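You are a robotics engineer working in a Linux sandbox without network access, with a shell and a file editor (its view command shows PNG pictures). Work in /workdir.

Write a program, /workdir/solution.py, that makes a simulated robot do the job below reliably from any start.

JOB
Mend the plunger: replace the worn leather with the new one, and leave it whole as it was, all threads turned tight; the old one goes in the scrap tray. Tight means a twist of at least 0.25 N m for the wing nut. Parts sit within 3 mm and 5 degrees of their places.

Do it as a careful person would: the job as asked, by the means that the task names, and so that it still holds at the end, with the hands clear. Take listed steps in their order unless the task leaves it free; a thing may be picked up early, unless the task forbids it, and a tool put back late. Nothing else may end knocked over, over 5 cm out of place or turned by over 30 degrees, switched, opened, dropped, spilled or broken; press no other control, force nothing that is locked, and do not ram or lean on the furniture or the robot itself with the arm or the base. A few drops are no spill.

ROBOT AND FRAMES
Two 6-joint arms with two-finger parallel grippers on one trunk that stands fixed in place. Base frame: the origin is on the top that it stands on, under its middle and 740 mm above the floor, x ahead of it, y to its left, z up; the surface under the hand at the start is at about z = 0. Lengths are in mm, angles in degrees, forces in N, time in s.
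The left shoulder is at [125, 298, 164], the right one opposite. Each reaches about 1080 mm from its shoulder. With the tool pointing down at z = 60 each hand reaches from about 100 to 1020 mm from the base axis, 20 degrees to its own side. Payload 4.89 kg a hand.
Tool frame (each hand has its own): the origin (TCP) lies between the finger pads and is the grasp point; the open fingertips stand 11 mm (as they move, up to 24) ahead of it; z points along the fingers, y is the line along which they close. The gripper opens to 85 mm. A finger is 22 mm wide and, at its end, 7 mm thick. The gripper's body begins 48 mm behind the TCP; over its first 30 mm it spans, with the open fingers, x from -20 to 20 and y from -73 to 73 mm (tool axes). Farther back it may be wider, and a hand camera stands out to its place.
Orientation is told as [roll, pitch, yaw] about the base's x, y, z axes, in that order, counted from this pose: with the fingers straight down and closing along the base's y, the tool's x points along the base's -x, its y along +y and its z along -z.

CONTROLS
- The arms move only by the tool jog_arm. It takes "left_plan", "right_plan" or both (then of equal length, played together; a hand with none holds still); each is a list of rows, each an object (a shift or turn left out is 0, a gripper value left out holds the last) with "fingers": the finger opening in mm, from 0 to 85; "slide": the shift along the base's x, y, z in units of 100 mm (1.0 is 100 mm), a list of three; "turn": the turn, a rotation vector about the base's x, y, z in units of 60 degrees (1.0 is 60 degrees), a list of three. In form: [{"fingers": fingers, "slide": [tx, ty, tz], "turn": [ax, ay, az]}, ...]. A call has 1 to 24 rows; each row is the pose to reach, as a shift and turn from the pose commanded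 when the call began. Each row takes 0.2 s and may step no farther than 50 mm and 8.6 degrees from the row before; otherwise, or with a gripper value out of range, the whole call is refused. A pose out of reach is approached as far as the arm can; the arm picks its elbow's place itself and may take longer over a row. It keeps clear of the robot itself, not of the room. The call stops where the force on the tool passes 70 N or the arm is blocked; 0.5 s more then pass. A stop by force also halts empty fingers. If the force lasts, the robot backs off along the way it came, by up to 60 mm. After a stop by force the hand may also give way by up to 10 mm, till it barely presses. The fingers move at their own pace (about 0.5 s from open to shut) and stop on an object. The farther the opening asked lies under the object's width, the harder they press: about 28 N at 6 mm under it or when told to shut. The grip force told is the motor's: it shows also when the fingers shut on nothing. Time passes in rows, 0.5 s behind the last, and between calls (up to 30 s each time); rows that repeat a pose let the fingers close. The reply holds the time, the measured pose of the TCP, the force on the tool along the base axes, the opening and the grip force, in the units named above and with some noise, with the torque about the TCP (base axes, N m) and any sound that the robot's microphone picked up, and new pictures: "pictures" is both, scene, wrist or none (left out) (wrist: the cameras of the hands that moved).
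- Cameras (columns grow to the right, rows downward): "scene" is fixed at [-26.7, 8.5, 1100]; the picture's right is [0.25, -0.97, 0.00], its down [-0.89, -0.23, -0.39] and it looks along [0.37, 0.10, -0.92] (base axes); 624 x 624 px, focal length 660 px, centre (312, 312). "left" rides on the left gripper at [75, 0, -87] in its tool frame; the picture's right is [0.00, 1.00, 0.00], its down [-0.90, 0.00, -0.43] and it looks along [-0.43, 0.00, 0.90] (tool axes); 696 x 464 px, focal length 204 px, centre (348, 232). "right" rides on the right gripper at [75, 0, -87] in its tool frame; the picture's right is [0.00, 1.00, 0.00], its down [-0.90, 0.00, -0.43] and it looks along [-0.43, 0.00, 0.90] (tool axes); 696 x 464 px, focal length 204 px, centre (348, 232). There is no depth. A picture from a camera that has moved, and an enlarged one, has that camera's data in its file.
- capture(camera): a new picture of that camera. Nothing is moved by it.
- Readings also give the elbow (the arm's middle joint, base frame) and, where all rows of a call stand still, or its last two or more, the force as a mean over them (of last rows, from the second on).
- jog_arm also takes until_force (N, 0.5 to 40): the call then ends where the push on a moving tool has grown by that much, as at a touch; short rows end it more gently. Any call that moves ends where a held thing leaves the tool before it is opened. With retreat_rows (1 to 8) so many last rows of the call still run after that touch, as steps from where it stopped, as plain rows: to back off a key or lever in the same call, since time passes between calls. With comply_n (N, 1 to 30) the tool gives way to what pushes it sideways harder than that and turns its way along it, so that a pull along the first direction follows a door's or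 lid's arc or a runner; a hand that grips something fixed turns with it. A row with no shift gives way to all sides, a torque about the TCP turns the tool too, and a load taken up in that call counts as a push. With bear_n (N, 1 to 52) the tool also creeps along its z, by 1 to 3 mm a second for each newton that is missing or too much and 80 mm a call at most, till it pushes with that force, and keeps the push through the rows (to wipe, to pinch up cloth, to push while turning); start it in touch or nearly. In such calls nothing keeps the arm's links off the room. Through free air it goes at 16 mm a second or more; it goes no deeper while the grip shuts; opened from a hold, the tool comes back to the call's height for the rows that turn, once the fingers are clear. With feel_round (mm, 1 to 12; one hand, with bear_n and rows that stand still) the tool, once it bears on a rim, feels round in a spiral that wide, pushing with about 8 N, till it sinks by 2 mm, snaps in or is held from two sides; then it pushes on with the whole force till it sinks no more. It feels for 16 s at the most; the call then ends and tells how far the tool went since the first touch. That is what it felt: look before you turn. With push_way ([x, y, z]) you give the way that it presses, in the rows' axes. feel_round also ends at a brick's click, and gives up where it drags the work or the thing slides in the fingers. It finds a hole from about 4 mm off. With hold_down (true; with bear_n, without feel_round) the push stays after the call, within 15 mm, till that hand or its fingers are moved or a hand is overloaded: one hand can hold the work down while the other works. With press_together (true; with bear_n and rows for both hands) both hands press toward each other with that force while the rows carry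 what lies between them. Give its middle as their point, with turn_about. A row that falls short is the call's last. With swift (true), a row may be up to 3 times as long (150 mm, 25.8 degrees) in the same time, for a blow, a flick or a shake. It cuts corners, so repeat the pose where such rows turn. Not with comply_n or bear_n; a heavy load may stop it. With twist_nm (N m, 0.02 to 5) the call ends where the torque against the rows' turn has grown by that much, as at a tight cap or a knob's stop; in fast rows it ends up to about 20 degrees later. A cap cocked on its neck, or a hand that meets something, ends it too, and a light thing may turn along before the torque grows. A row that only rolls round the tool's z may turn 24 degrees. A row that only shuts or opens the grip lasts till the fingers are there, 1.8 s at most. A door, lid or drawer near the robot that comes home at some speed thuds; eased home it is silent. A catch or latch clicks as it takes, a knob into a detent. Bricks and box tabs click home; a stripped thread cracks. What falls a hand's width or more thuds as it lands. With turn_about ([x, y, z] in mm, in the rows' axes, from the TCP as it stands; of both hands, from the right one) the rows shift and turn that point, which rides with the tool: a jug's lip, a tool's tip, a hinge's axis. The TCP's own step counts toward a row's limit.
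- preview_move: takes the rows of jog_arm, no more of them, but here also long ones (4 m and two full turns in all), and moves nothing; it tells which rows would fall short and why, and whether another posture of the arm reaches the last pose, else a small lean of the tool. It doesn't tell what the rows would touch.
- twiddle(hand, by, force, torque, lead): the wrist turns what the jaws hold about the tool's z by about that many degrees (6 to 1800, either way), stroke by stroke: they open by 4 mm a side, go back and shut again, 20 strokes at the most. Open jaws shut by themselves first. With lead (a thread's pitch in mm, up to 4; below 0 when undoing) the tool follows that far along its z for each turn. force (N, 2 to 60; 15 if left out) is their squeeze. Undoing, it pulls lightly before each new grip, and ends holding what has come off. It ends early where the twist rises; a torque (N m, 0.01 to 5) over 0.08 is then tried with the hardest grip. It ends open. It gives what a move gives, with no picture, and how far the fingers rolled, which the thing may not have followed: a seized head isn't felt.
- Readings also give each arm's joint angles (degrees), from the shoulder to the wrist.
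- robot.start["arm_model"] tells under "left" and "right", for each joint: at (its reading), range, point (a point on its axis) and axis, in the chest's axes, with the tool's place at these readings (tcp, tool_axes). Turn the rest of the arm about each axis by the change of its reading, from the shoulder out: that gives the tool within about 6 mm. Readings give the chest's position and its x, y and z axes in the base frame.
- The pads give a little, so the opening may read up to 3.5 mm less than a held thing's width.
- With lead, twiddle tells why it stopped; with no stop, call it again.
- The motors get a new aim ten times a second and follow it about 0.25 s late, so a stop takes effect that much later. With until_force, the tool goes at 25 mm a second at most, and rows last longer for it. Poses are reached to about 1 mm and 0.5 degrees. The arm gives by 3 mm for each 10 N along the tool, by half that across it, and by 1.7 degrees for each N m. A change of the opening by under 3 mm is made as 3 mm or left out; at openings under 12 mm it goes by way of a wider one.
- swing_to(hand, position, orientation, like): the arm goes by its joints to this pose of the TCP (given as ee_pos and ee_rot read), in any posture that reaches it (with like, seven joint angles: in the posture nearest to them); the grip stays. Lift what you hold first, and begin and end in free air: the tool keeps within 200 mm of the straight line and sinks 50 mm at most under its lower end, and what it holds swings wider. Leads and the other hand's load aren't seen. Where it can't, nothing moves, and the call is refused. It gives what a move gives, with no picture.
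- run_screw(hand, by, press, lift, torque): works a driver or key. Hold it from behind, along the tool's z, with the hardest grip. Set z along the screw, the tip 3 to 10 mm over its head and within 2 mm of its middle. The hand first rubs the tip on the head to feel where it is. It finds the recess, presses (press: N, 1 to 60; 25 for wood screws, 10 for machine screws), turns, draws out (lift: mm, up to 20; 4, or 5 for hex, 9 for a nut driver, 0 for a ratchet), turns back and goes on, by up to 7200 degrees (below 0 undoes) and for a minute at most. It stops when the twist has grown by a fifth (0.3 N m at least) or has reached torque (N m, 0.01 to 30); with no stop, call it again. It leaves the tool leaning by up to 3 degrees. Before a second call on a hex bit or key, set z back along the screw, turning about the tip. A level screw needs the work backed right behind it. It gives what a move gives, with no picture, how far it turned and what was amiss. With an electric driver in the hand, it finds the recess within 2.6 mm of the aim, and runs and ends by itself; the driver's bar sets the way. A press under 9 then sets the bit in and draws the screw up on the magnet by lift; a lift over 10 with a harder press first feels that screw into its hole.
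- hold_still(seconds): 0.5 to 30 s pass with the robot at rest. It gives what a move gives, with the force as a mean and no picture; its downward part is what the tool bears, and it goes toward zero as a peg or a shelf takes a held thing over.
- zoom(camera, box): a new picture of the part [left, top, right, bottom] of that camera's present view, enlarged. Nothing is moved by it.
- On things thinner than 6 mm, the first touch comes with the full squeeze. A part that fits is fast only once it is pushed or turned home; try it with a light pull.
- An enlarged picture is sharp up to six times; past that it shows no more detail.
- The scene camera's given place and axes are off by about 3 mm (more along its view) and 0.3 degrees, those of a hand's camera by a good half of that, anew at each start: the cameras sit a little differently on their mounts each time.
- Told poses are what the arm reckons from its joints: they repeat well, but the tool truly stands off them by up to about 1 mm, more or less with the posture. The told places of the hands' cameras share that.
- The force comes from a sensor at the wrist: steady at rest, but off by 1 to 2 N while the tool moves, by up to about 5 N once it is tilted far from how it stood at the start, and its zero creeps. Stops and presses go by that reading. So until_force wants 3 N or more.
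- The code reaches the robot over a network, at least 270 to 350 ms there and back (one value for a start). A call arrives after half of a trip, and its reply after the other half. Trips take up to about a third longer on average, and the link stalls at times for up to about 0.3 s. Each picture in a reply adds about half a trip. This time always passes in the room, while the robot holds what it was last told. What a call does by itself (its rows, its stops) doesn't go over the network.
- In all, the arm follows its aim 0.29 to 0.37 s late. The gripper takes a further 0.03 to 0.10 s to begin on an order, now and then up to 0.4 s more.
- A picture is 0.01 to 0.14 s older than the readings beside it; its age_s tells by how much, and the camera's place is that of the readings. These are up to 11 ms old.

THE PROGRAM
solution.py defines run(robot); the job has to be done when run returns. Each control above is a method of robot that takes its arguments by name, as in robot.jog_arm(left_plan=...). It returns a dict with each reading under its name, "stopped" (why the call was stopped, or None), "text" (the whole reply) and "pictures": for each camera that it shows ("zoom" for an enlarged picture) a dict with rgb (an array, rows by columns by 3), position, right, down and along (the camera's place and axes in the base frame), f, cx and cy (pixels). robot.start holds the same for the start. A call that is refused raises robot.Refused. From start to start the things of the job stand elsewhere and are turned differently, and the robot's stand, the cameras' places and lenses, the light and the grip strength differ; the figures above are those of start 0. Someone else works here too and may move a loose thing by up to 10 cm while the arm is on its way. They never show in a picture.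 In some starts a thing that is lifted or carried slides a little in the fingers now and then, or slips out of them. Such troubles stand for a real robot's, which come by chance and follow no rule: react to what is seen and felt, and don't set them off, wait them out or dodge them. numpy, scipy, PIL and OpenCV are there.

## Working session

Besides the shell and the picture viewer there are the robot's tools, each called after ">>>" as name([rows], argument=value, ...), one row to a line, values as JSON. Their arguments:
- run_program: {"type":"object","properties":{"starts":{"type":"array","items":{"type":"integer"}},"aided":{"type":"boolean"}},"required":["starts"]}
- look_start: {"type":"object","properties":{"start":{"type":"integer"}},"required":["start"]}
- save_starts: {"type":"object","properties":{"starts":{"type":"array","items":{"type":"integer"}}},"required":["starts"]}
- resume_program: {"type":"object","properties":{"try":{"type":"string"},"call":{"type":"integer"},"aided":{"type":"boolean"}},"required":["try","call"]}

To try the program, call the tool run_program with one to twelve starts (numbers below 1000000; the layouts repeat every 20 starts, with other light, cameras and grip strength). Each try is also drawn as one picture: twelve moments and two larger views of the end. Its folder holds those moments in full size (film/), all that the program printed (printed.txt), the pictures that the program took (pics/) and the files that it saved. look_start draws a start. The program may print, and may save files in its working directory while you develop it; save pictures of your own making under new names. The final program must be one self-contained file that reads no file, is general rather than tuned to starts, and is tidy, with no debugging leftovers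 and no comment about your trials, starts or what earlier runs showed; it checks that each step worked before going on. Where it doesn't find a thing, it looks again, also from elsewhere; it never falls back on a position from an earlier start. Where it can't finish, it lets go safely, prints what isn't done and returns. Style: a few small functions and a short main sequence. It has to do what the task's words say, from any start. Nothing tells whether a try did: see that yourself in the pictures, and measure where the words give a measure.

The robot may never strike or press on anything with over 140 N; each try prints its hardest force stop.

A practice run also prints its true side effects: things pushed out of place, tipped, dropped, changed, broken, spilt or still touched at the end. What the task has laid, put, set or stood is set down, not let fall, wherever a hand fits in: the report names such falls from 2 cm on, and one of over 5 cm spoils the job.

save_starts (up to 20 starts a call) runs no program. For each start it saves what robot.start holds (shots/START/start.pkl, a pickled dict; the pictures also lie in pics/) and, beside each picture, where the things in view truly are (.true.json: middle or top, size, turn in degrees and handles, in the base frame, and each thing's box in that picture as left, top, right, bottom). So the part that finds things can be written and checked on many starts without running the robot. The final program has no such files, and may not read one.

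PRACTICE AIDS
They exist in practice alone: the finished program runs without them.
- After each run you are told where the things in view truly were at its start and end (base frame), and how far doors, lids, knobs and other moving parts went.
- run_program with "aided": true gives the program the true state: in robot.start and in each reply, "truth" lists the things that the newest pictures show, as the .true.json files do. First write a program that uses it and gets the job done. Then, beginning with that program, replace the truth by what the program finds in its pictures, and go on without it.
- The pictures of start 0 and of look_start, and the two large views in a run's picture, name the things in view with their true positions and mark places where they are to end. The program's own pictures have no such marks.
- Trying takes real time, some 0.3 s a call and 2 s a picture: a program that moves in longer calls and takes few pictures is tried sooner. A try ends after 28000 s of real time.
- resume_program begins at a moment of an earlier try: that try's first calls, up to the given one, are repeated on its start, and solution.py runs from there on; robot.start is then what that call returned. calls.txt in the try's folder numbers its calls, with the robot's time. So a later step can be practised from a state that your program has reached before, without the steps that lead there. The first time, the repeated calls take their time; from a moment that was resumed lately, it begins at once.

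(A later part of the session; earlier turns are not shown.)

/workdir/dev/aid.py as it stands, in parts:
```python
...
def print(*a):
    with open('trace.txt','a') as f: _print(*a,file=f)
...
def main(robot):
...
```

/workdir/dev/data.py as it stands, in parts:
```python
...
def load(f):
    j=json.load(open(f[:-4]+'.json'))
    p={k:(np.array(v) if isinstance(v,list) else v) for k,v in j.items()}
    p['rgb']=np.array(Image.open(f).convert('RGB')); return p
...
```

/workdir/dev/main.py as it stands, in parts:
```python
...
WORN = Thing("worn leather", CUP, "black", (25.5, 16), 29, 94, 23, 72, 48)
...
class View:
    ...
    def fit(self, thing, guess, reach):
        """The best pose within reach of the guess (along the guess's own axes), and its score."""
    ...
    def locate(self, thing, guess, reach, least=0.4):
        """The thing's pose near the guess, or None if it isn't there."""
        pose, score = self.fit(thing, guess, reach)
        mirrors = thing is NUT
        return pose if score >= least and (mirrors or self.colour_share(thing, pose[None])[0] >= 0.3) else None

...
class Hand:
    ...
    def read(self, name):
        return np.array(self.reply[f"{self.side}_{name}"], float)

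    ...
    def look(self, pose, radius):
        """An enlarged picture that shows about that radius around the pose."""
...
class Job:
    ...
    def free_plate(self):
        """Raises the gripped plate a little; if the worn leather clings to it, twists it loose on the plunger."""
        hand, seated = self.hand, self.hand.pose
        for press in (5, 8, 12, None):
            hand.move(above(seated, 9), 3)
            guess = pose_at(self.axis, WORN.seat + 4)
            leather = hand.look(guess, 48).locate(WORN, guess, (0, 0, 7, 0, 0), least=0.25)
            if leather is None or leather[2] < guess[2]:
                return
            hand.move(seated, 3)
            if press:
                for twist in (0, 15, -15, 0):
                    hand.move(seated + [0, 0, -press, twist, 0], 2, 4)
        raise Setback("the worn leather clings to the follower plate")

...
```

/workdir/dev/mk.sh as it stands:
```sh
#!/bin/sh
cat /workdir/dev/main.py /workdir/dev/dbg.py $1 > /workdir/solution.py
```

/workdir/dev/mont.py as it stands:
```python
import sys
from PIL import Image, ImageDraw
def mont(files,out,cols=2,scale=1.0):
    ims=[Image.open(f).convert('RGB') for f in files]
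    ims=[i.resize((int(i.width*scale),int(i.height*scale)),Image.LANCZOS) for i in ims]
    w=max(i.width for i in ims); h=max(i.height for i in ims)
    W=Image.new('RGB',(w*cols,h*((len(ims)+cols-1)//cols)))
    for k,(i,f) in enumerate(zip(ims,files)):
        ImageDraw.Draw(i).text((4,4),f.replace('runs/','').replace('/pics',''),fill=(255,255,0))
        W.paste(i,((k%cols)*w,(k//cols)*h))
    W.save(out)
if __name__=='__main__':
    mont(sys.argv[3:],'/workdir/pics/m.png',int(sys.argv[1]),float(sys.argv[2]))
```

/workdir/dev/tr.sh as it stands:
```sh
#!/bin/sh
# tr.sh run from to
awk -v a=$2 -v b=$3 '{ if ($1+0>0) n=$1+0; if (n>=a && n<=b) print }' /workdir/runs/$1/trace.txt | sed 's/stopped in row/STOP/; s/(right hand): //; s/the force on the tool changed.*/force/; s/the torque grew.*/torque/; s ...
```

```bash
cd /workdir; python3 - <<'E'
import json
L=json.load(open('runs/021_start13/log.json'))
for i in (10,11,12,13,14,15):
    print(i+1,L[i]['call'],{k:(v.get('centre'),v.get('tilt')) for k,v in L[i]['truth'].items() if 'worn' in k or 'plate' in k})
E
ls runs/021_start13/pics/*zoom.png | sed -n 11,13p; python3 dev/mont.py 2 1 $(ls runs/021_start13/pics/*zoom.png | sed -n 12,13p); grep -n "SEE worn" runs/019_*/trace.txt runs/01[5-8]*/trace.txt 2>/dev/null | cut -c1-170 | head -20
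```

```text
11 111 {'follower plate': ([155.0, 0.0, 119.0], 0), 'worn leather': ([155.0, 0.0, 103.0], 0)}
12 117 {'follower plate': ([155.0, 0.0, 128.0], 0), 'worn leather': ([155.0, 0.0, 112.0], 0)}
13 120 {'follower plate': ([155.0, 0.0, 178.0], 0), 'worn leather': ([155.0, 0.0, 103.0], 0)}
14 123 {'follower plate': ([249.0, 125.0, 318.0], 0), 'worn leather': ([155.0, 0.0, 103.0], 0)}
15 130 {'follower plate': ([115.0, 120.0, 8.0], 0), 'worn leather': ([155.0, 0.0, 103.0], 0)}
16 134 {'follower plate': ([115.0, 120.0, 8.0], 0), 'worn leather': ([155.0, 0.0, 103.0], 0)}
runs/021_start13/pics/142_zoom.png
runs/021_start13/pics/149_zoom.png
runs/021_start13/pics/152_zoom.png
runs/019_start19/trace.txt:126:124 pic13 SEE worn leather NO [206.  -98.7 103.2   0.    0. ] s=0.19/0.25 c=0.83 true [205.0, -99.0, 112.0] -90.0 tilt 0
runs/019_start19/trace.txt:145:143 pic18 SEE worn leather yes [206.1 -99.1  93.6   0.    0. ] s=0.78/0.33 c=1.00 true [205.0, -100.0, 103.0] -90.0 tilt 0
runs/019_start19/trace.txt:153:151 pic19 SEE worn leather yes [205.8 -98.2 169.5   0.   -0.2] s=0.90/0.35 c=1.00 true [204.0, -100.0, 179.0] -90.0 tilt 0
runs/019_start19/trace.txt:167:166 pic26 SEE worn leather yes [185.5 143.6  39.5   0.    0. ] s=0.92/0.35 c=1.00 true [184.0, 142.0, 49.0] -90.0 tilt 0
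runs/019_start19/trace.txt:172:171 pic27 SEE worn leather yes [185.7 143.8   4.    0.    0. ] s=1.03/0.4 c=1.00 true [185.0, 142.0, 13.0] -90.0 tilt 0
runs/019_start19/trace.txt:405:406 pic77 SEE worn leather yes [185.7 143.8   4.    0.    0. ] s=0.90/0.4 c=1.00 true [185.0, 142.0, 13.0] -90.0 tilt 0
runs/019_start19/trace.txt:406:407 pic78 SEE worn leather NO [239.3 -77.8   4.    0.    0. ] s=0.25/0.4 c=0.92 true [185.0, 142.0, 13.0] -90.0 tilt 0
runs/019_start19/trace.txt:407:408 pic79 SEE worn leather NO [107.8 375.7   4.    0.    0. ] s=0.22/0.4 c=1.00 true [185.0, 142.0, 13.0] -90.0 tilt 0
runs/019_start19/trace.txt:409:410 pic80 SEE worn leather yes [185.8 143.8   4.    0.    0. ] s=0.82/0.4 c=1.00 true [185.0, 142.0, 13.0] -90.0 tilt 0
runs/019_start2/trace.txt:160:156 pic17 SEE worn leather yes [203.6   0.7 103.4   0.    0. ] s=0.27/0.25 c=0.75 true [205.0, 0.0, 112.0] -90.0 tilt 0
runs/019_start2/trace.txt:167:163 pic18 SEE worn leather yes [203.6   0.7  94.7   0.    0. ] s=0.32/0.25 c=0.75 true [205.0, 0.0, 103.0] -92.0 tilt 0
runs/019_start2/trace.txt:186:182 pic23 SEE worn leather yes [203.6   0.6  93.5   0.    0. ] s=0.79/0.33 c=1.00 true [205.0, 0.0, 103.0] -92.0 tilt 0
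runs/019_start2/trace.txt:194:190 pic24 SEE worn leather yes [203.5   0.4 169.7   0.    0. ] s=0.92/0.35 c=1.00 true [205.0, 0.0, 179.0] -92.0 tilt 0
runs/019_start2/trace.txt:206:203 pic29 SEE worn leather yes [183.4 240.   39.8   0.    0.2] s=0.92/0.35 c=1.00 true [185.0, 239.0, 49.0] -92.0 tilt 0
runs/019_start2/trace.txt:211:208 pic30 SEE worn leather yes [183.2 239.8   4.    0.    0. ] s=1.03/0.4 c=1.00 true [185.0, 239.0, 13.0] -92.0 tilt 0
runs/019_start2/trace.txt:508:510 pic101 SEE worn leather yes [182.9 239.7   4.    0.    0. ] s=0.90/0.4 c=1.00 true [185.0, 239.0, 13.0] -92.0 tilt 0
runs/019_start2/trace.txt:509:511 pic102 SEE worn leather NO [237.3  21.1   4.    0.    0. ] s=0.24/0.4 c=0.50 true [185.0, 239.0, 13.0] -92.0 tilt 0
runs/019_start2/trace.txt:510:512 pic103 SEE worn leather NO [184.4  19.3   4.    0.    0. ] s=0.22/0.4 c=0.67 true [185.0, 239.0, 13.0] -92.0 tilt 0
runs/019_start2/trace.txt:512:514 pic104 SEE worn leather yes [183.1 239.7   4.    0.    0. ] s=0.85/0.4 c=1.00 true [185.0, 239.0, 13.0] -92.0 tilt 0
```

View /workdir/pics/m.png

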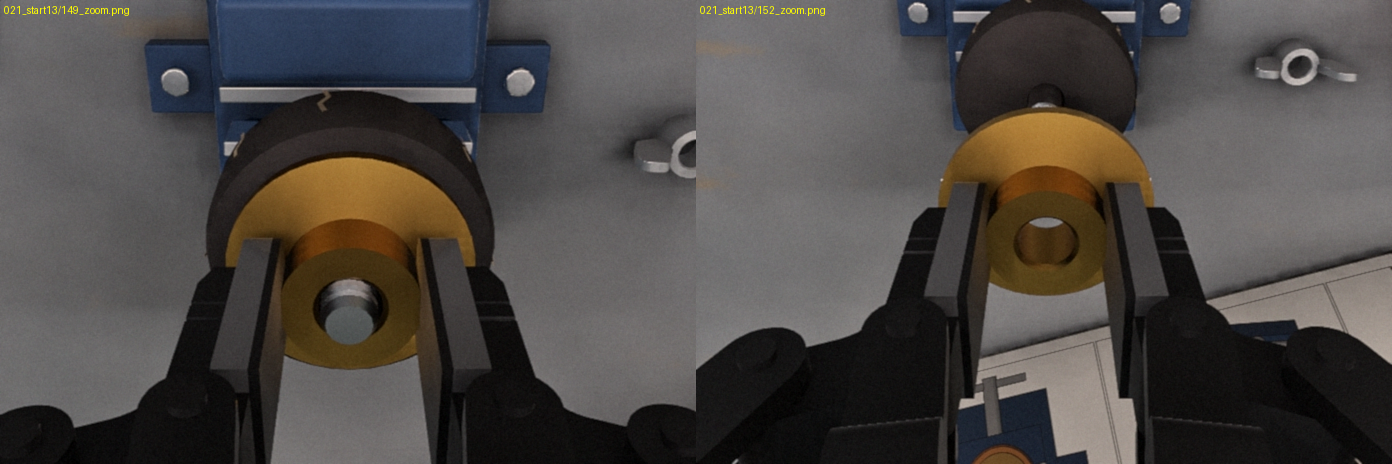

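```bash
cd /workdir; python3 - <<'E'
s=open('dev/main.py').read()
old='''            leather = hand.look(guess, 48).locate(WORN, guess, (0, 0, 7, 0, 0), least=0.25)
            if leather is None or leather[2] < guess[2]:
'''
new='''            leather, _ = hand.look(guess, 48).fit(WORN, guess, (0, 0, 7, 0, 0))
            if leather[2] < guess[2]:
'''
assert old in s
open('dev/main.py','w').write(s.replace(old,new))
E
dev/mk.sh; dev/tr.sh 021_start13 261 400 150 | grep -v "{'f'"
```

```text
261 pic52 SEE wing nut HELD [181.6 120.  168.8  -1.8   0.4] s=0.61 c=1.00 true [180.0, 120.0, 182.0] -92.0 tilt 0
262 t=523.1 n=24  p=[156.2,0.5,202.8] r=[-0.1,-0.3,179.9] F=[0.0,-0.3,-0.4] Tz=0.01 gap=46.9 g=33.6
263 t=524.5 n=2  p=[157.2,-0.8,202.7] r=[0.0,0.2,179.9] F=[-0.4,-0.3,-0.7] Tz=0.01 gap=46.9 g=33.5
264 pic53 SEE wing nut HELD [156.6  -1.1 170.1 180.    0.4] s=0.67 c=1.00 true [156.0, 0.0, 183.0] 90.0 tilt 0
265 t=526.9 n=4  p=[156.9,-1.6,179.1] r=[0.0,0.2,179.9] F=[-0.4,-0.2,-0.3] Tz=0.02 gap=46.9 g=32.9
266 t=528.3 n=2  p=[156.1,-0.1,177.9] r=[0.0,0.2,179.9] F=[-0.2,0.1,-0.4] Tz=0.01 gap=46.9 g=33.3
267 pic54 SEE wing nut HELD [155.2  -0.4 145.1 180.    0. ] s=0.69 c=1.00 true [155.0, 0.0, 159.0] 90.0 tilt 0
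268 t=530.3 n=2  p=[156.2,-0.3,178.9] r=[0.0,0.2,179.9] F=[0.1,-0.3,-0.5] Tz=0.02 gap=46.9 g=33.1
269 t=533.2 n=18 {'until_force': 4} p=[156.1,-0.7,167.0] r=[0.0,0.2,179.9] F=[-0.7,-0.8,0.6] Tz=0.03 gap=46.9 g=33.8 STOP 10 force
270 t=538.6 n=22 {'bear_n': 5,'push_way': [0,0,-1]} p=[154.7,-0.9,166.3] r=[-0.1,-0.2,12.4] F=[-0.4,-1.7,6.0] Tz=0.07 gap=46.9 g=33.4
271 t=540.8 n=9 {'until_force': 9} p=[154.7,-0.9,166.3] r=[-0.1,-0.2,12.4] F=[-0.3,-0.5,-0.6] Tz=0.05 gap=46.9 g=33.9 STOP 7 force
272 t=542.2 n=2  p=[154.7,-0.9,166.3] r=[-0.1,-0.2,12.4] F=[0.2,-0.1,0.5] Tz=0.05 gap=46.9 g=34.0
274 t=545.3 n=3  p=[155.3,-1.2,187.8] r=[0.1,0.0,-0.3] F=[0.5,-0.4,0.3] Tz=0.01 gap=60.1 g=0.0
275 pic55 SEE wing nut [155.6  -0.8 134.6  12.5   0. ] s=0.55 c=1.00 true [155.0, 0.0, 147.0] -78.0 tilt 0
276 pic56 SEE wing nut [155.6  -0.8 134.6  12.5   0. ] s=0.55 c=1.00 true [155.0, 0.0, 147.0] -78.0 tilt 0
278 t=549.3 n=3  p=[155.4,-1.3,189.1] r=[0.0,0.0,12.4] F=[0.3,-0.2,0.0] Tz=-0.01 gap=60.1 g=0.0
279 t=551.1 n=4  p=[155.3,-1.1,165.8] r=[0.0,0.0,12.3] F=[0.0,-0.3,0.6] Tz=0.03 gap=60.1 g=0.1
281 t=555.0 n=3 {'twist_nm': 0.13} p=[155.2,-0.6,166.3] r=[0.1,0.0,0.1] F=[-0.5,-0.3,3.3] Tz=0.07 gap=46.9 g=36.9
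283 t=559.5 n=10  p=[155.0,-0.6,164.9] r=[0.4,0.0,179.7] F=[-0.1,-0.7,-0.2] Tz=0.02 gap=60.1 g=0.0
284 t=560.9 n=2  p=[156.0,-1.1,165.7] r=[-0.1,0.1,-179.8] F=[-0.1,-0.4,0.4] Tz=0.01 gap=60.1 g=0.1
286 t=569.1 n=19 {'twist_nm': 0.13} p=[154.7,-0.7,165.7] r=[-0.2,0.2,0.0] F=[-3.7,0.7,0.4] Tz=0.06 gap=46.9 g=37.6
288 t=573.7 n=10  p=[155.7,-0.7,165.3] r=[-0.2,-0.1,-179.7] F=[-0.3,-0.3,0.5] Tz=0.02 gap=60.1 g=0.0
290 t=581.1 n=19 {'twist_nm': 0.13} p=[155.1,-0.7,165.1] r=[-0.2,0.2,0.1] F=[-3.4,0.7,0.1] Tz=0.06 gap=46.9 g=37.4
292 t=585.7 n=10  p=[155.9,-0.7,164.8] r=[-0.2,0.1,-179.7] F=[0.3,-0.4,0.2] Tz=0.01 gap=60.1 g=0.0
294 t=595.1 n=19 {'twist_nm': 0.13} p=[154.7,-0.5,164.6] r=[-0.3,0.1,0.4] F=[-3.2,0.6,2.8] Tz=0.04 gap=46.9 g=36.7
296 t=600.1 n=10  p=[155.9,-0.8,163.6] r=[0.0,0.2,-179.8] F=[0.2,-0.5,0.4] Tz=0.02 gap=60.1 g=0.1
298 t=608.4 n=19 {'twist_nm': 0.13} p=[154.8,-0.7,163.3] r=[-0.2,0.3,-0.2] F=[-3.7,0.3,0.2] Tz=0.06 gap=46.9 g=36.8
300 t=613.0 n=10  p=[155.8,-0.8,162.7] r=[-0.2,0.1,-179.8] F=[-0.2,-0.8,0.0] Tz=0.04 gap=60.1 g=0.0
302 t=620.1 n=19 {'twist_nm': 0.13} p=[155.0,-0.5,162.4] r=[-0.3,0.2,0.0] F=[-3.5,0.8,0.5] Tz=0.06 gap=46.9 g=37.3
304 t=624.7 n=10  p=[156.1,-0.9,161.9] r=[0.0,0.2,-179.8] F=[-0.3,-0.3,0.0] Tz=0.0 gap=60.1 g=0.1
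306 t=632.5 n=19 {'twist_nm': 0.13} p=[154.5,-0.8,161.7] r=[-0.1,0.3,0.0] F=[-3.9,0.3,0.6] Tz=0.05 gap=46.9 g=36.8
308 t=637.1 n=10  p=[155.6,-0.8,161.5] r=[0.0,0.1,-179.9] F=[0.1,-0.3,0.5] Tz=0.0 gap=60.1 g=0.0
310 t=645.4 n=19 {'twist_nm': 0.13} p=[155.2,-0.6,161.0] r=[-0.2,0.2,0.1] F=[-3.5,-0.2,-0.2] Tz=0.04 gap=46.9 g=37.0
312 t=649.9 n=10  p=[155.9,-1.0,160.7] r=[-0.1,0.1,-179.9] F=[0.2,-0.3,0.2] Tz=0.0 gap=60.1 g=0.0
314 t=659.5 n=19 {'twist_nm': 0.13} p=[154.8,-0.7,160.2] r=[-0.3,0.2,-0.1] F=[-3.8,-0.4,0.4] Tz=0.06 gap=46.9 g=36.8
316 t=664.1 n=10  p=[155.7,-0.8,159.9] r=[0.0,0.2,-179.8] F=[0.0,-0.4,0.0] Tz=0.01 gap=60.1 g=0.1
318 t=671.9 n=19 {'twist_nm': 0.13} p=[155.2,-0.6,159.8] r=[-0.1,0.2,0.1] F=[-3.9,-0.2,3.4] Tz=0.05 gap=46.9 g=37.2
320 t=676.9 n=10  p=[155.8,-1.3,159.0] r=[-0.2,0.2,-179.8] F=[0.0,-0.2,0.1] Tz=0.0 gap=60.1 g=0.1
322 t=685.9 n=19 {'twist_nm': 0.13} p=[154.7,-0.5,158.7] r=[-0.4,0.1,-0.1] F=[-3.9,-0.5,2.3] Tz=0.04 gap=46.9 g=37.6
324 t=691.0 n=10  p=[155.8,-1.3,158.3] r=[0.0,0.2,-179.9] F=[-0.1,-0.5,0.4] Tz=-0.02 gap=60.1 g=0.0
326 t=698.2 n=19 {'twist_nm': 0.13} p=[155.8,-0.6,157.9] r=[-0.2,0.2,8.3] F=[2.7,1.9,0.3] Tz=-0.07 gap=46.9 g=37.0 STOP 19 torque
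328 t=701.4 n=3  p=[154.6,-0.7,188.2] r=[-0.3,0.2,1.2] F=[-0.2,-0.5,-0.2] Tz=-0.01 gap=60.1 g=0.0
329 t=702.8 n=2  p=[155.3,-0.7,187.8] r=[0.1,0.1,-0.1] F=[-0.5,-0.5,-0.2] Tz=0.01 gap=60.1 g=0.1
330 pic57 SEE wing nut [155.6  -0.8 125.7  11.8   0. ] s=0.54 c=1.00 true [155.0, 0.0, 139.0] 101.0 tilt 0
STEP tighten axis [155.6  -0.8] mount [-75.4   0.4  87.5] grey [124. 117. 117.]
331 pic58 SEE wing nut [155.6  -0.8 125.6  11.8   0. ] s=0.55 c=1.00 true [155.0, 0.0, 139.0] 101.0 tilt 0
333 t=709.0 n=14  p=[155.3,-0.7,187.5] r=[0.5,0.0,101.6] F=[0.0,0.0,0.1] Tz=-0.01 gap=60.1 g=0.1
334 t=711.0 n=5  p=[155.6,-0.6,153.3] r=[0.5,0.0,101.5] F=[-0.2,-0.6,0.5] Tz=0.02 gap=60.1 g=0.0
336 t=717.2 n=15 {'twist_nm': 0.2} p=[155.6,-0.6,154.9] r=[0.2,-0.1,64.3] F=[-0.3,-0.7,3.6] Tz=0.08 gap=18.2 g=36.0
337 t=719.2 n=14 {'twist_nm': 0.2} p=[155.6,-0.6,155.1] r=[0.1,-0.2,56.0] F=[0.1,-0.5,1.3] Tz=-0.04 gap=18.2 g=36.1 STOP 5 torque
338 t=720.6 n=2  p=[155.6,-0.6,155.2] r=[0.1,-0.2,54.5] F=[0.8,-0.8,0.5] Tz=0.3 gap=18.2 g=36.4
339 t=722.0 n=2  p=[155.6,-0.6,155.2] r=[0.1,-0.2,53.8] F=[0.8,-0.9,0.9] Tz=0.34 gap=18.2 g=36.3
340 t=723.4 n=2  p=[155.6,-0.6,155.3] r=[0.1,-0.2,53.1] F=[0.7,-0.5,-0.1] Tz=0.35 gap=18.2 g=36.4
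341 t=724.7 n=2  p=[155.6,-0.6,155.4] r=[0.1,-0.2,52.2] F=[0.3,-1.0,0.4] Tz=0.38 gap=18.5 g=37.0
342 t=726.1 n=2  p=[155.6,-0.6,155.4] r=[0.1,-0.2,51.2] F=[0.0,-0.7,0.5] Tz=0.35 gap=18.5 g=36.9
343 t=727.5 n=2  p=[155.5,-0.5,155.3] r=[0.0,-0.2,50.8] F=[0.0,-0.9,0.6] Tz=0.33 gap=18.5 g=37.1
344 t=728.9 n=2  p=[155.5,-0.5,155.3] r=[0.0,-0.2,49.7] F=[-0.1,-0.6,0.5] Tz=0.32 gap=18.5 g=37.3
345 t=730.3 n=2  p=[155.4,-0.5,155.3] r=[0.0,-0.2,49.1] F=[-0.5,-1.2,2.9] Tz=0.35 gap=18.5 g=36.8
346 t=731.7 n=2  p=[155.4,-0.5,155.3] r=[-0.1,-0.2,48.1] F=[-0.5,-1.1,3.3] Tz=0.34 gap=18.5 g=37.3
347 t=733.1 n=2  p=[155.4,-0.5,155.3] r=[-0.1,-0.2,47.6] F=[-0.4,-0.3,2.7] Tz=0.34 gap=18.5 g=37.6
348 t=734.5 n=2  p=[155.4,-0.5,155.3] r=[-0.2,-0.2,46.6] F=[-0.2,-0.2,4.0] Tz=0.29 gap=18.5 g=37.6
349 t=735.9 n=2  p=[155.5,-0.5,155.4] r=[0.0,0.1,45.7] F=[0.0,-0.5,3.4] Tz=0.38 gap=18.5 g=37.6
350 t=737.4 n=2  p=[155.4,-0.6,155.4] r=[0.0,-0.2,44.6] F=[0.1,-2.0,4.1] Tz=0.21 gap=18.5 g=37.7
351 t=738.8 n=2  p=[155.4,-0.6,155.4] r=[0.0,-0.2,43.4] F=[0.3,-0.8,3.6] Tz=0.45 gap=18.5 g=38.1
352 t=740.1 n=2  p=[155.4,-0.5,155.4] r=[0.0,-0.2,44.8] F=[0.2,-1.4,3.9] Tz=0.06 gap=18.5 g=37.5
STEP check_plunger axis [155.6  -0.8] mount [-75.4   0.4  87.5] grey [124. 117. 117.]
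354 t=743.9 n=3  p=[155.3,-0.9,199.3] r=[-0.1,-0.1,44.9] F=[0.0,0.1,-0.5] Tz=-0.03 gap=60.7 g=0.1
355 t=746.4 n=7  p=[155.4,-0.8,199.0] r=[-0.1,-0.2,-0.7] F=[-0.1,-0.3,0.2] Tz=-0.02 gap=60.7 g=0.1
356 t=747.7 n=2  p=[156.4,-0.9,200.8] r=[0.0,0.3,-0.1] F=[0.1,-0.6,-0.3] Tz=0.01 gap=60.7 g=0.0
357 t=749.5 n=2  p=[156.4,-0.9,188.9] r=[0.0,0.3,-0.1] F=[-0.1,-0.4,0.2] Tz=0.01 gap=60.7 g=0.0
358 t=750.9 n=2  p=[155.1,-0.7,187.7] r=[0.3,-0.1,-0.1] F=[0.3,-0.5,0.7] Tz=0.02 gap=60.7 g=0.0
359 pic59 SEE new leather [156.2  -1.   94.1   0.    0. ] s=0.52 c=0.75 true [156.0, 0.0, 103.0] 85.0 tilt 0
360 pic60 SEE follower plate [155.6  -1.1 110.9   0.    0. ] s=0.46 c=0.67 true [155.0, 0.0, 119.0] -97.0 tilt 0
361 pic61 SEE wing nut [155.6  -0.8 125.5 -15.1   0. ] s=0.70 c=1.00 true [155.0, 0.0, 139.0] 75.0 tilt 0
STEP check_tray axis [155.6  -0.8] mount [-75.4   0.4  87.5] grey [124. 117. 117.]
362 t=755.3 n=8  p=[155.1,-0.8,339.7] r=[0.3,-0.1,-0.1] F=[-0.1,-0.4,-0.4] Tz=0.0 gap=60.7 g=0.1
363 t=757.7 n=7  p=[239.8,192.5,339.2] r=[0.2,0.0,-0.1] F=[0.0,-0.7,0.1] Tz=0.01 gap=60.7 g=0.1
365 pic63 SEE worn leather [136.9 242.4   4.    0.    0. ] s=0.84 c=1.00 true [135.0, 243.0, 13.0] -90.0 tilt 0
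366 t=760.4 n=3  p=[239.2,239.9,339.1] r=[0.2,-0.1,-0.1] F=[-0.2,-0.4,0.4] Tz=0.01 gap=60.7 g=0.1
367 t=761.8 n=2  p=[240.3,240.4,340.3] r=[0.3,-0.1,-0.1] F=[-0.6,-0.3,0.2] Tz=-0.01 gap=60.7 g=0.2
368 pic64 SEE worn leather [136.4 241.8   4.    0.    0. ] s=0.76 c=1.00 true [135.0, 243.0, 13.0] -90.0 tilt 0
369 t=764.1 n=3  p=[239.9,192.6,340.1] r=[0.3,-0.1,-0.1] F=[0.2,-0.4,0.2] Tz=0.02 gap=60.7 g=0.1
371 pic66 SEE scrap tray [136.9 238.5   0.    0.    0. ] s=0.80 c=1.00 true [135.0, 240.0, 14.0] -90.0 tilt 0
372 t=766.7 n=3  p=[239.8,238.1,340.6] r=[0.3,-0.1,-0.1] F=[0.0,-0.7,0.2] Tz=-0.01 gap=60.7 g=0.2
373 pic67 SEE scrap tray [136.8 238.7   0.    0.    0. ] s=0.81 c=1.00 true [135.0, 240.0, 14.0] -90.0 tilt 0
```

>>> run_program(starts=[20,21,22,23,24,25,26,27,28,29,30,31], aided=true)

```text
start 20: the program ran to its end; ended at 748 s after 368 calls; force stops 0; side effects: none; picture: runs/022_start20/film.png
truly, at the start (base frame, mm): new leather middle [378.0, -57.0, 9.0], turned -79.0 degrees; follower plate middle [255.0, 50.0, 119.0], turned -90.0 degrees; wing nut middle [255.0, 50.0, 138.0], turned -90.0 degrees; worn leather middle [255.0, 50.0, 103.0], turned -90.0 degrees; scrap top [235.0, 290.0, 4.0], turned -90.0 degrees; leaflet middle [591.0, -67.0, 133.0], turned -85.0 degrees
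truly, at the end (base frame, mm): new leather middle [255.0, 50.0, 103.0], turned -79.0 degrees; follower plate middle [255.0, 50.0, 119.0], turned -90.0 degrees; wing nut middle [255.0, 50.0, 139.0], turned 60.0 degrees; worn leather middle [238.0, 293.0, 13.0], turned -90.0 degrees; scrap top [235.0, 290.0, 4.0], turned -90.0 degrees; scrap tray middle [235.0, 290.0, 14.0], turned -90.0 degrees
The plunger is mended.

start 21: the program ran to its end; ended at 746 s after 357 calls; force stops 0; side effects: none; picture: runs/022_start21/film.png
truly, at the start (base frame, mm): new leather middle [165.0, -63.0, 9.0], turned 173.0 degrees; follower plate middle [305.0, -50.0, 119.0], turned -90.0 degrees; wing nut middle [305.0, -50.0, 138.0], turned -90.0 degrees; worn leather middle [305.0, -50.0, 103.0], turned -90.0 degrees; scrap top [285.0, 190.0, 4.0], turned -90.0 degrees; leaflet middle [545.0, -35.0, 133.0], turned -102.0 degrees; scrap tray middle [285.0, 190.0, 14.0], turned -90.0 degrees
truly, at the end (base frame, mm): new leather middle [305.0, -50.0, 103.0], turned 171.0 degrees; follower plate middle [305.0, -50.0, 119.0], turned -90.0 degrees; wing nut middle [305.0, -50.0, 139.0], turned 68.0 degrees; worn leather middle [285.0, 194.0, 13.0], turned -90.0 degrees; scrap top [285.0, 190.0, 4.0], turned -90.0 degrees; scrap tray middle [285.0, 190.0, 14.0], turned -90.0 degrees; leaflet middle [545.0, -35.0, 133.0], turned -102.0 degrees
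The plunger is mended.

start 22: the program ran to its end; ended at 727 s after 338 calls; force stops 0; side effects: none; picture: runs/022_start22/film.png
truly, at the start (base frame, mm): new leather middle [321.0, -54.0, 9.0], turned 50.0 degrees; follower plate middle [205.0, 0.0, 119.0], turned -90.0 degrees; wing nut middle [205.0, 0.0, 138.0], turned -90.0 degrees; worn leather middle [205.0, 0.0, 103.0], turned -90.0 degrees; scrap top [185.0, 240.0, 4.0], turned -90.0 degrees; leaflet middle [540.0, -28.0, 133.0], turned -77.0 degrees
truly, at the end (base frame, mm): new leather middle [205.0, 0.0, 103.0], turned 50.0 degrees; follower plate middle [205.0, 1.0, 119.0], turned -90.0 degrees; wing nut middle [205.0, 0.0, 139.0], turned 72.0 degrees; worn leather middle [181.0, 243.0, 13.0], turned -90.0 degrees; scrap top [185.0, 240.0, 4.0], turned -90.0 degrees; scrap tray middle [185.0, 240.0, 14.0], turned -90.0 degrees
The plunger is mended.

start 23: the program ran to its end; ended at 767 s after 396 calls; force stops 0; side effects: none; picture: runs/022_start23/film.png
truly, at the start (base frame, mm): new leather middle [193.0, -94.0, 9.0], turned 21.0 degrees; follower plate middle [305.0, -100.0, 119.0], turned -90.0 degrees; wing nut middle [305.0, -100.0, 138.0], turned -90.0 degrees; worn leather middle [305.0, -100.0, 103.0], turned -90.0 degrees; scrap top [285.0, 140.0, 4.0], turned -90.0 degrees; leaflet middle [620.0, -103.0, 133.0], turned -107.0 degrees; scrap tray middle [285.0, 140.0, 14.0], turned -90.0 degrees; grease tin middle [740.0, -580.0, 25.0], turned -90.0 degrees
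truly, at the end (base frame, mm): new leather middle [305.0, -100.0, 103.0], turned 21.0 degrees; follower plate middle [305.0, -100.0, 119.0], turned -85.0 degrees; wing nut middle [305.0, -100.0, 139.0], turned 61.0 degrees; worn leather middle [298.0, 147.0, 13.0], turned -90.0 degrees; scrap top [285.0, 140.0, 4.0], turned -90.0 degrees; scrap tray middle [285.0, 140.0, 14.0], turned -90.0 degrees; leaflet middle [620.0, -103.0, 133.0], turned -107.0 degrees
setback 104 a part slipped out of the fingers
The plunger is mended.

start 24: the program ran to its end; ended at 813 s after 402 calls; force stops 0; side effects: none; picture: runs/022_start24/film.png
truly, at the start (base frame, mm): new leather middle [154.0, -163.0, 9.0], turned 83.0 degrees; follower plate middle [305.0, -150.0, 119.0], turned -90.0 degrees; wing nut middle [305.0, -150.0, 138.0], turned -90.0 degrees; worn leather middle [305.0, -150.0, 103.0], turned -90.0 degrees; scrap top [285.0, 90.0, 4.0], turned -90.0 degrees; leaflet middle [557.0, -146.0, 133.0], turned -107.0 degrees
truly, at the end (base frame, mm): new leather middle [305.0, -150.0, 103.0], turned 82.0 degrees; follower plate middle [306.0, -150.0, 119.0], turned -89.0 degrees; wing nut middle [305.0, -150.0, 139.0], turned 66.0 degrees; worn leather middle [292.0, 93.0, 13.0], turned -79.0 degrees; scrap top [285.0, 90.0, 4.0], turned -90.0 degrees; scrap tray middle [285.0, 90.0, 14.0], turned -90.0 degrees; leaflet middle [557.0, -146.0, 133.0], turned -107.0 degrees
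setback 358 the wing nut did not come tight
The plunger is mended.

start 25: the program ran to its end; ended at 800 s after 420 calls; force stops 0; side effects: none; picture: runs/022_start25/film.png
truly, at the start (base frame, mm): new leather middle [135.0, -258.0, 9.0], turned -35.0 degrees; follower plate middle [205.0, -100.0, 119.0], turned -90.0 degrees; wing nut middle [205.0, -100.0, 138.0], turned -90.0 degrees; worn leather middle [205.0, -100.0, 103.0], turned -90.0 degrees; scrap top [185.0, 140.0, 4.0], turned -90.0 degrees; leaflet middle [504.0, -230.0, 133.0], turned -100.0 degrees; grease tin middle [640.0, -580.0, 25.0], turned -90.0 degrees
truly, at the end (base frame, mm): new leather middle [206.0, -100.0, 103.0], turned -35.0 degrees; follower plate middle [204.0, -100.0, 119.0], turned -90.0 degrees; wing nut middle [205.0, -100.0, 139.0], turned 67.0 degrees; worn leather middle [185.0, 143.0, 13.0], turned -96.0 degrees; scrap top [185.0, 142.0, 4.0], turned -90.0 degrees; scrap tray middle [185.0, 142.0, 14.0], turned -90.0 degrees
setback 119 a part slipped out of the fingers
setback 388 the wing nut did not come tight
The plunger is mended.

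start 26: the program ran to its end; ended at 767 s after 382 calls; force stops 0; side effects: none; picture: runs/022_start26/film.png
truly, at the start (base frame, mm): new leather middle [97.0, -191.0, 9.0], turned -126.0 degrees; follower plate middle [205.0, -100.0, 119.0], turned -90.0 degrees; wing nut middle [205.0, -100.0, 138.0], turned -90.0 degrees; worn leather middle [205.0, -100.0, 103.0], turned -90.0 degrees; scrap top [185.0, 140.0, 4.0], turned -90.0 degrees; leaflet middle [447.0, 11.0, 133.0], turned -98.0 degrees; grease tin middle [640.0, -580.0, 25.0], turned -90.0 degrees
truly, at the end (base frame, mm): new leather middle [205.0, -100.0, 103.0], turned -125.0 degrees; follower plate middle [205.0, -99.0, 119.0], turned -90.0 degrees; wing nut middle [205.0, -100.0, 139.0], turned -17.0 degrees; worn leather middle [186.0, 141.0, 13.0], turned -95.0 degrees; scrap top [185.0, 140.0, 4.0], turned -90.0 degrees; leaflet middle [447.0, 11.0, 133.0], turned -98.0 degrees; scrap tray middle [185.0, 140.0, 14.0], turned -90.0 degrees
The plunger is mended.

start 27: the program ran to its end; ended at 764 s after 376 calls; force stops 0; side effects: none; picture: runs/022_start27/film.png
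truly, at the start (base frame, mm): new leather middle [63.0, -152.0, 9.0], turned -51.0 degrees; follower plate middle [305.0, -100.0, 119.0], turned -90.0 degrees; wing nut middle [305.0, -100.0, 138.0], turned -90.0 degrees; worn leather middle [305.0, -100.0, 103.0], turned -90.0 degrees; scrap top [285.0, 140.0, 4.0], turned -90.0 degrees; leaflet middle [595.0, -107.0, 133.0], turned -74.0 degrees; grease tin middle [740.0, -580.0, 25.0], turned -90.0 degrees; scrap tray middle [285.0, 140.0, 14.0], turned -90.0 degrees
truly, at the end (base frame, mm): new leather middle [305.0, -100.0, 103.0], turned -52.0 degrees; follower plate middle [304.0, -100.0, 119.0], turned -95.0 degrees; wing nut middle [305.0, -100.0, 139.0], turned 72.0 degrees; worn leather middle [285.0, 140.0, 13.0], turned -94.0 degrees; scrap top [285.0, 140.0, 4.0], turned -90.0 degrees; scrap tray middle [285.0, 140.0, 14.0], turned -90.0 degrees; leaflet middle [595.0, -107.0, 133.0], turned -74.0 degrees
The plunger is mended.

start 28: the program ran to its end; ended at 774 s after 357 calls; force stops 0; side effects: none; picture: runs/022_start28/film.png
truly, at the start (base frame, mm): new leather middle [160.0, -139.0, 9.0], turned 8.0 degrees; follower plate middle [255.0, 50.0, 119.0], turned -90.0 degrees; wing nut middle [255.0, 50.0, 138.0], turned -90.0 degrees; worn leather middle [255.0, 50.0, 103.0], turned -90.0 degrees; scrap top [235.0, 290.0, 4.0], turned -90.0 degrees; leaflet middle [529.0, 56.0, 133.0], turned -102.0 degrees
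truly, at the end (base frame, mm): new leather middle [255.0, 51.0, 103.0], turned 9.0 degrees; follower plate middle [255.0, 51.0, 119.0], turned -90.0 degrees; wing nut middle [255.0, 50.0, 139.0], turned 63.0 degrees; worn leather middle [236.0, 293.0, 13.0], turned -90.0 degrees; scrap top [235.0, 290.0, 4.0], turned -90.0 degrees; scrap tray middle [235.0, 290.0, 14.0], turned -90.0 degrees; leaflet middle [529.0, 56.0, 133.0], turned -102.0 degrees
The plunger is mended.

start 29: the program ran to its end; ended at 836 s after 430 calls; force stops 0; side effects: none; picture: runs/022_start29/film.png
truly, at the start (base frame, mm): new leather middle [291.0, -221.0, 9.0], turned -139.0 degrees; follower plate middle [255.0, -100.0, 119.0], turned -90.0 degrees; wing nut middle [255.0, -100.0, 138.0], turned -90.0 degrees; worn leather middle [255.0, -100.0, 103.0], turned -90.0 degrees; scrap top [235.0, 140.0, 4.0], turned -90.0 degrees; leaflet middle [587.0, -57.0, 133.0], turned -81.0 degrees; grease tin middle [690.0, -580.0, 25.0], turned -90.0 degrees; scrap tray middle [235.0, 140.0, 14.0], turned -90.0 degrees
truly, at the end (base frame, mm): new leather middle [255.0, -100.0, 103.0], turned -139.0 degrees; follower plate middle [254.0, -100.0, 119.0], turned -75.0 degrees; wing nut middle [255.0, -100.0, 139.0], turned 75.0 degrees; worn leather middle [235.0, 143.0, 13.0], turned -103.0 degrees; scrap top [235.0, 140.0, 4.0], turned -90.0 degrees; scrap tray middle [235.0, 140.0, 14.0], turned -90.0 degrees; leaflet middle [587.0, -57.0, 133.0], turned -81.0 degrees
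setback 141 the worn leather clings to the follower plate
setback 160 a part slipped out of the fingers
setback 174 a part slipped out of the fingers
setback 277 the follower plate is not where it should be
The plunger is mended.

start 30: the program ran to its end; ended at 889 s after 650 calls; force stops 0; side effects: none; picture: runs/022_start30/film.png
truly, at the start (base frame, mm): new leather middle [179.0, -77.0, 9.0], turned 18.0 degrees; follower plate middle [255.0, 50.0, 119.0], turned -90.0 degrees; wing nut middle [255.0, 50.0, 138.0], turned -90.0 degrees; worn leather middle [255.0, 50.0, 103.0], turned -90.0 degrees; scrap top [235.0, 290.0, 4.0], turned -90.0 degrees; leaflet middle [541.0, 52.0, 133.0], turned -99.0 degrees
truly, at the end (base frame, mm): new leather middle [179.0, -77.0, 9.0], turned 18.0 degrees; follower plate middle [255.0, 50.0, 119.0], turned -90.0 degrees; wing nut middle [251.0, 213.0, 9.0], turned -180.0 degrees; worn leather middle [255.0, 50.0, 103.0], turned -90.0 degrees; scrap top [235.0, 291.0, 4.0], turned -90.0 degrees
setback 106 a part slipped out of the fingers
setback 212 the wing nut is nowhere to be seen
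setback 318 the wing nut is nowhere to be seen
setback 431 the wing nut is nowhere to be seen
setback 537 the wing nut is nowhere to be seen
setback 649 the wing nut is nowhere to be seen
Stopped, as the wing nut is nowhere to be seen. Not done: take off the wing nut; take off the follower plate; put the worn leather in the scrap tray; put on the new leather; put on the follower plate; screw on the wing nut; turn the wing nut tight; check the plunger; check the scrap tray.

start 31: the program ran to its end; ended at 850 s after 648 calls; force stops 0; side effects: none; picture: runs/022_start31/film.png
truly, at the start (base frame, mm): new leather middle [226.0, -227.0, 9.0], turned -35.0 degrees; follower plate middle [305.0, -100.0, 119.0], turned -90.0 degrees; wing nut middle [305.0, -100.0, 138.0], turned -90.0 degrees; worn leather middle [305.0, -100.0, 103.0], turned -90.0 degrees; scrap top [285.0, 140.0, 4.0], turned -90.0 degrees; leaflet middle [526.0, -76.0, 133.0], turned -87.0 degrees; grease tin middle [740.0, -580.0, 25.0], turned -90.0 degrees; scrap tray middle [285.0, 140.0, 14.0], turned -90.0 degrees
truly, at the end (base frame, mm): new leather middle [226.0, -227.0, 9.0], turned -35.0 degrees; follower plate middle [305.0, -100.0, 119.0], turned -90.0 degrees; wing nut middle [339.0, -34.0, 9.0], turned 79.0 degrees; worn leather middle [305.0, -100.0, 103.0], turned -90.0 degrees; scrap top [285.0, 140.0, 4.0], turned -90.0 degrees; scrap tray middle [285.0, 140.0, 14.0], turned -90.0 degrees
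setback 106 a part slipped out of the fingers
setback 217 the wing nut is nowhere to be seen
setback 325 the wing nut is nowhere to be seen
setback 430 the wing nut is nowhere to be seen
setback 537 the wing nut is nowhere to be seen
setback 647 the wing nut is nowhere to be seen
Stopped, as the wing nut is nowhere to be seen. Not done: take off the wing nut; take off the follower plate; put the worn leather in the scrap tray; put on the new leather; put on the follower plate; screw on the wing nut; turn the wing nut tight; check the plunger; check the scrap tray.
```

```bash
cd /workdir; for s in 23:98:116 30:100:114 31:100:114 25:112:128; do IFS=: read a b c <<< "$s"; echo == $a; dev/tr.sh 022_start$a $b $c 210; done; cat runs/022_start30/printed.txt | head -5; ls runs/022_start30
```

```text
== 23
98 pic8 SEE wing nut HELD [ 305.3 -100.3  167.8  180.     0.7] s=0.79 c=1.00 true [305.0, -100.0, 181.0] 90.0 tilt 0
99 t=238.2 n=7  p=[304.6,-100.5,342.7] r=[-0.1,0.0,-179.8] F=[-0.2,-0.6,-0.2] Tz=-0.03 gap=46.8 g=29.8
100 t=243.9 n=24  p=[400.7,24.6,342.9] r=[-0.2,0.2,0.3] F=[-0.7,-1.1,-0.1] Tz=-0.02 gap=46.8 g=30.3
102 preview every row is in reach
103 t=246.3 n=3  p=[324.8,19.7,342.8] r=[-0.2,0.2,0.3] F=[0.1,-1.0,-0.1] Tz=-0.01 gap=46.8 g=30.1
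104 t=250.2 n=15  p=[325.2,19.7,68.6] r=[-0.2,0.2,0.3] F=[-0.2,-0.8,0.5] Tz=-0.01 gap=37.2 g=0.0 STOP 15 the held thing left the tool; 
SETBACK a part slipped out of the fingers
105 t=251.7 n=2 {'f': 51.2} p=[325.2,19.7,68.7] r=[-0.2,0.2,0.3] F=[-0.3,-0.6,0.5] Tz=-0.01 gap=51.3 g=0.1
106 t=254.2 n=8  p=[324.9,19.6,200.0] r=[-0.2,0.2,0.3] F=[-0.5,-0.5,0.1] Tz=-0.05 gap=51.3 g=0.1
107 t=256.1 n=5  p=[304.7,-100.6,199.6] r=[-0.1,0.0,-0.1] F=[-0.4,-0.5,0.5] Tz=-0.01 gap=51.3 g=0.0
108 t=257.4 n=2  p=[305.0,-100.3,188.1] r=[-0.2,0.1,-0.1] F=[-0.6,-0.6,0.2] Tz=-0.02 gap=51.3 g=0.0
109 pic10 SEE wing nut [ 305.1 -100.2  124.   -31.9    0. ] s=0.10 c=0.25 true [324.0, 16.0, 12.0] -89.0 tilt 0
110 t=260.4 n=8  p=[304.9,-100.6,339.9] r=[-0.2,0.1,-0.1] F=[-0.7,-0.3,-0.1] Tz=-0.02 gap=51.3 g=0.0
111 t=262.1 n=4  p=[380.3,-150.5,339.7] r=[-0.1,0.1,-0.1] F=[-0.4,-0.5,0.2] Tz=-0.03 gap=51.3 g=0.2
113 pic12 SEE wing nut [325.2  13.8   0.    1.7   0. ] s=0.63 c=1.00 true [324.0, 16.0, 12.0] -89.0 tilt 0
114 t=266.0 n=6  p=[400.4,14.1,339.5] r=[-0.2,0.1,-0.1] F=[-0.5,-0.8,0.2] Tz=-0.01 gap=51.3 g=0.1
115 pic13 SEE wing nut [325.6  15.1   0.    1.5   0. ] s=0.79 c=1.00 true [324.0, 16.0, 12.0] -89.0 tilt 0
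116 t=268.1 n=2 {'f': 60.0} p=[400.4,13.9,339.5] r=[-0.1,0.1,-0.1] F=[-0.5,-0.8,-0.1] Tz=-0.02 gap=60.3 g=0.1
== 30
100 t=248.0 n=7  p=[255.4,49.8,343.2] r=[0.0,0.2,179.8] F=[-0.2,-0.3,-0.8] Tz=-0.02 gap=46.8 g=33.0
101 t=253.7 n=24  p=[350.7,174.7,343.4] r=[-0.1,0.2,-0.1] F=[-0.5,-0.4,-0.1] Tz=-0.03 gap=46.8 g=33.6
102 t=255.1 n=2  p=[349.9,175.9,342.0] r=[-0.1,0.2,-0.1] F=[-0.3,-0.4,-0.3] Tz=-0.02 gap=46.8 g=33.0
104 preview every row is in reach
105 t=257.4 n=3  p=[274.8,170.2,342.2] r=[0.0,-0.1,-0.1] F=[0.3,-0.3,-0.4] Tz=-0.02 gap=46.8 g=33.2
106 t=260.3 n=15  p=[274.9,170.4,152.2] r=[-0.1,0.0,-0.1] F=[-0.4,-0.5,0.2] Tz=0.0 gap=38.4 g=0.0 heard: thud STOP 10 the held thing left the tool; 
SETBACK a part slipped out of the fingers
107 t=261.8 n=2 {'f': 52.4} p=[274.8,170.5,152.2] r=[-0.1,-0.1,-0.1] F=[-0.3,-0.1,0.5] Tz=0.0 gap=52.4 g=0.0
108 t=263.5 n=4  p=[274.8,170.5,199.8] r=[-0.1,-0.1,-0.1] F=[-0.4,-0.4,-0.4] Tz=-0.03 gap=52.4 g=0.0
109 t=265.4 n=5  p=[255.4,49.9,199.6] r=[-0.1,-0.1,-0.1] F=[-0.3,0.2,0.3] Tz=-0.02 gap=52.4 g=0.0
110 t=266.8 n=2  p=[255.4,49.4,188.2] r=[-0.1,0.0,-0.1] F=[-0.1,-0.1,0.4] Tz=0.01 gap=52.4 g=0.1
111 pic10 SEE wing nut [255.2  50.  127.6  38.6   0. ] s=0.13 c=0.25 true [251.0, 213.0, 9.0] -180.0 tilt 97
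112 t=269.9 n=8  p=[255.0,49.9,340.1] r=[-0.1,-0.1,-0.1] F=[-0.1,-0.3,-0.2] Tz=-0.03 gap=52.4 g=0.0
113 t=271.6 n=4  p=[329.8,-0.2,340.1] r=[-0.1,0.0,-0.1] F=[-0.4,0.3,0.2] Tz=-0.03 gap=52.4 g=0.1
== 31
100 t=243.7 n=7  p=[305.5,-100.7,343.3] r=[-0.1,-0.3,-179.9] F=[-0.5,-0.3,-0.3] Tz=-0.03 gap=46.9 g=38.8
101 t=249.5 n=24  p=[400.7,25.0,342.9] r=[0.2,0.0,0.0] F=[-0.1,-0.7,0.2] Tz=-0.03 gap=46.9 g=39.0
103 preview every row is in reach
104 t=251.9 n=3  p=[325.4,19.5,343.0] r=[0.2,0.0,0.1] F=[-0.1,-0.2,0.1] Tz=-0.04 gap=46.9 g=39.4
105 t=253.4 n=2  p=[324.7,20.3,342.6] r=[-0.4,0.0,0.1] F=[-0.2,-0.1,-0.3] Tz=-0.02 gap=46.9 g=39.1
106 t=256.4 n=15  p=[325.6,21.1,133.7] r=[-0.4,0.1,0.1] F=[-0.1,-0.4,0.9] Tz=-0.02 gap=36.0 g=0.0 heard: thud STOP 11 the held thing left the tool; 
SETBACK a part slipped out of the fingers
107 t=257.9 n=2 {'f': 50.0} p=[325.2,21.2,133.6] r=[-0.4,0.1,0.1] F=[-0.2,0.0,0.7] Tz=-0.02 gap=50.2 g=0.1
108 t=259.9 n=5  p=[325.2,20.8,200.5] r=[0.1,0.0,0.1] F=[0.5,-0.3,0.1] Tz=-0.04 gap=50.2 g=0.0
109 t=261.8 n=5  p=[304.9,-100.2,199.9] r=[0.2,0.0,0.1] F=[0.0,0.4,0.1] Tz=-0.03 gap=50.2 g=0.0
110 t=263.2 n=2  p=[304.9,-99.7,188.4] r=[0.1,0.0,0.1] F=[-0.3,-0.1,0.8] Tz=-0.02 gap=50.2 g=0.0
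111 pic10 SEE wing nut [305.4 -99.9 123.1  21.7   0. ] s=0.11 c=0.17 true [339.0, -34.0, 9.0] 79.0 tilt 94
112 t=266.3 n=8  p=[305.0,-100.5,340.3] r=[0.1,0.0,0.1] F=[0.4,-0.2,-0.3] Tz=-0.04 gap=50.2 g=0.1
113 t=268.1 n=4  p=[380.4,-149.8,340.1] r=[0.1,0.0,0.1] F=[-0.2,0.0,0.1] Tz=-0.03 gap=50.2 g=0.0
== 25
112 pic11 SEE follower plate [ 204.7 -100.   111.2    0.     0. ] s=0.74 c=1.00 true [205.0, -100.0, 119.0] -90.0 tilt 0
113 t=272.3 n=2 {'f': 40.0} p=[204.9,-99.5,188.3] r=[0.0,0.0,-0.3] F=[-0.3,0.1,0.9] Tz=0.0 gap=40.0 g=0.1
114 t=273.6 n=2  p=[204.0,-99.7,172.5] r=[0.0,0.0,-0.3] F=[-0.7,0.6,0.8] Tz=-0.01 gap=40.0 g=0.1
115 t=276.4 n=9 {'until_force': 10} p=[204.1,-99.6,140.9] r=[0.0,0.1,-0.3] F=[-0.1,0.6,0.8] Tz=-0.01 gap=40.0 g=0.0
116 t=277.9 n=2 {'f': 15.0} p=[204.0,-99.7,140.8] r=[0.0,0.0,-0.3] F=[-0.2,0.3,0.4] Tz=0.0 gap=24.8 g=39.4
117 t=279.6 n=4  p=[204.1,-99.8,149.5] r=[0.0,0.1,-0.3] F=[0.6,0.2,-1.4] Tz=0.0 gap=24.8 g=39.2
118 pic12 SEE worn leather [204.9 -99.8  94.6   0.    0. ] s=0.31 c=0.75 true [205.0, -100.0, 103.0] -90.0 tilt 0
119 t=281.9 n=8  p=[204.0,-99.4,172.1] r=[0.0,0.0,-0.3] F=[-0.4,-0.8,-0.7] Tz=0.0 gap=15.1 g=0.0 STOP 6 the held thing left the tool; 
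SETBACK a part slipped out of the fingers
120 t=283.4 n=2 {'f': 29.1} p=[204.0,-99.4,172.5] r=[0.0,0.0,-0.3] F=[-0.1,-0.9,-0.7] Tz=0.0 gap=29.2 g=0.0
121 t=285.0 n=3  p=[204.0,-99.7,199.7] r=[0.0,0.0,-0.3] F=[0.3,0.0,-0.7] Tz=0.0 gap=29.2 g=0.0
122 t=286.3 n=2  p=[204.8,-100.0,187.9] r=[0.0,0.0,-0.3] F=[-0.8,0.6,0.4] Tz=0.0 gap=29.2 g=0.1
123 pic13 SEE follower plate [ 204.6 -100.3  111.1    0.     0. ] s=0.71 c=1.00 true [205.0, -101.0, 119.0] -90.0 tilt 0
124 t=288.4 n=2 {'f': 40.0} p=[204.8,-100.0,187.9] r=[0.0,0.0,0.2] F=[-0.7,0.1,0.2] Tz=-0.01 gap=40.0 g=0.0
125 t=289.8 n=2  p=[204.6,-100.3,172.7] r=[0.0,0.0,0.2] F=[0.5,-0.2,0.0] Tz=0.01 gap=40.0 g=0.0
126 t=292.5 n=9 {'until_force': 10} p=[204.5,-100.2,140.9] r=[0.0,0.0,0.2] F=[0.3,-0.6,0.5] Tz=-0.01 gap=40.0 g=0.0
127 t=294.1 n=2 {'f': 15.0} p=[204.5,-100.2,140.8] r=[0.0,0.0,0.2] F=[0.4,-0.7,0.2] Tz=0.0 gap=24.8 g=39.3
128 t=295.8 n=4  p=[204.5,-100.4,149.3] r=[0.0,0.0,0.2] F=[0.2,-0.5,-1.4] Tz=-0.01 gap=24.8 g=39.3
setback 106 a part slipped out of the fingers
setback 212 the wing nut is nowhere to be seen
setback 318 the wing nut is nowhere to be seen
setback 431 the wing nut is nowhere to be seen
setback 537 the wing nut is nowhere to be seen
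calls.txt
film
film.png
log.json
pics
printed.txt
solution.py
trace.txt
```

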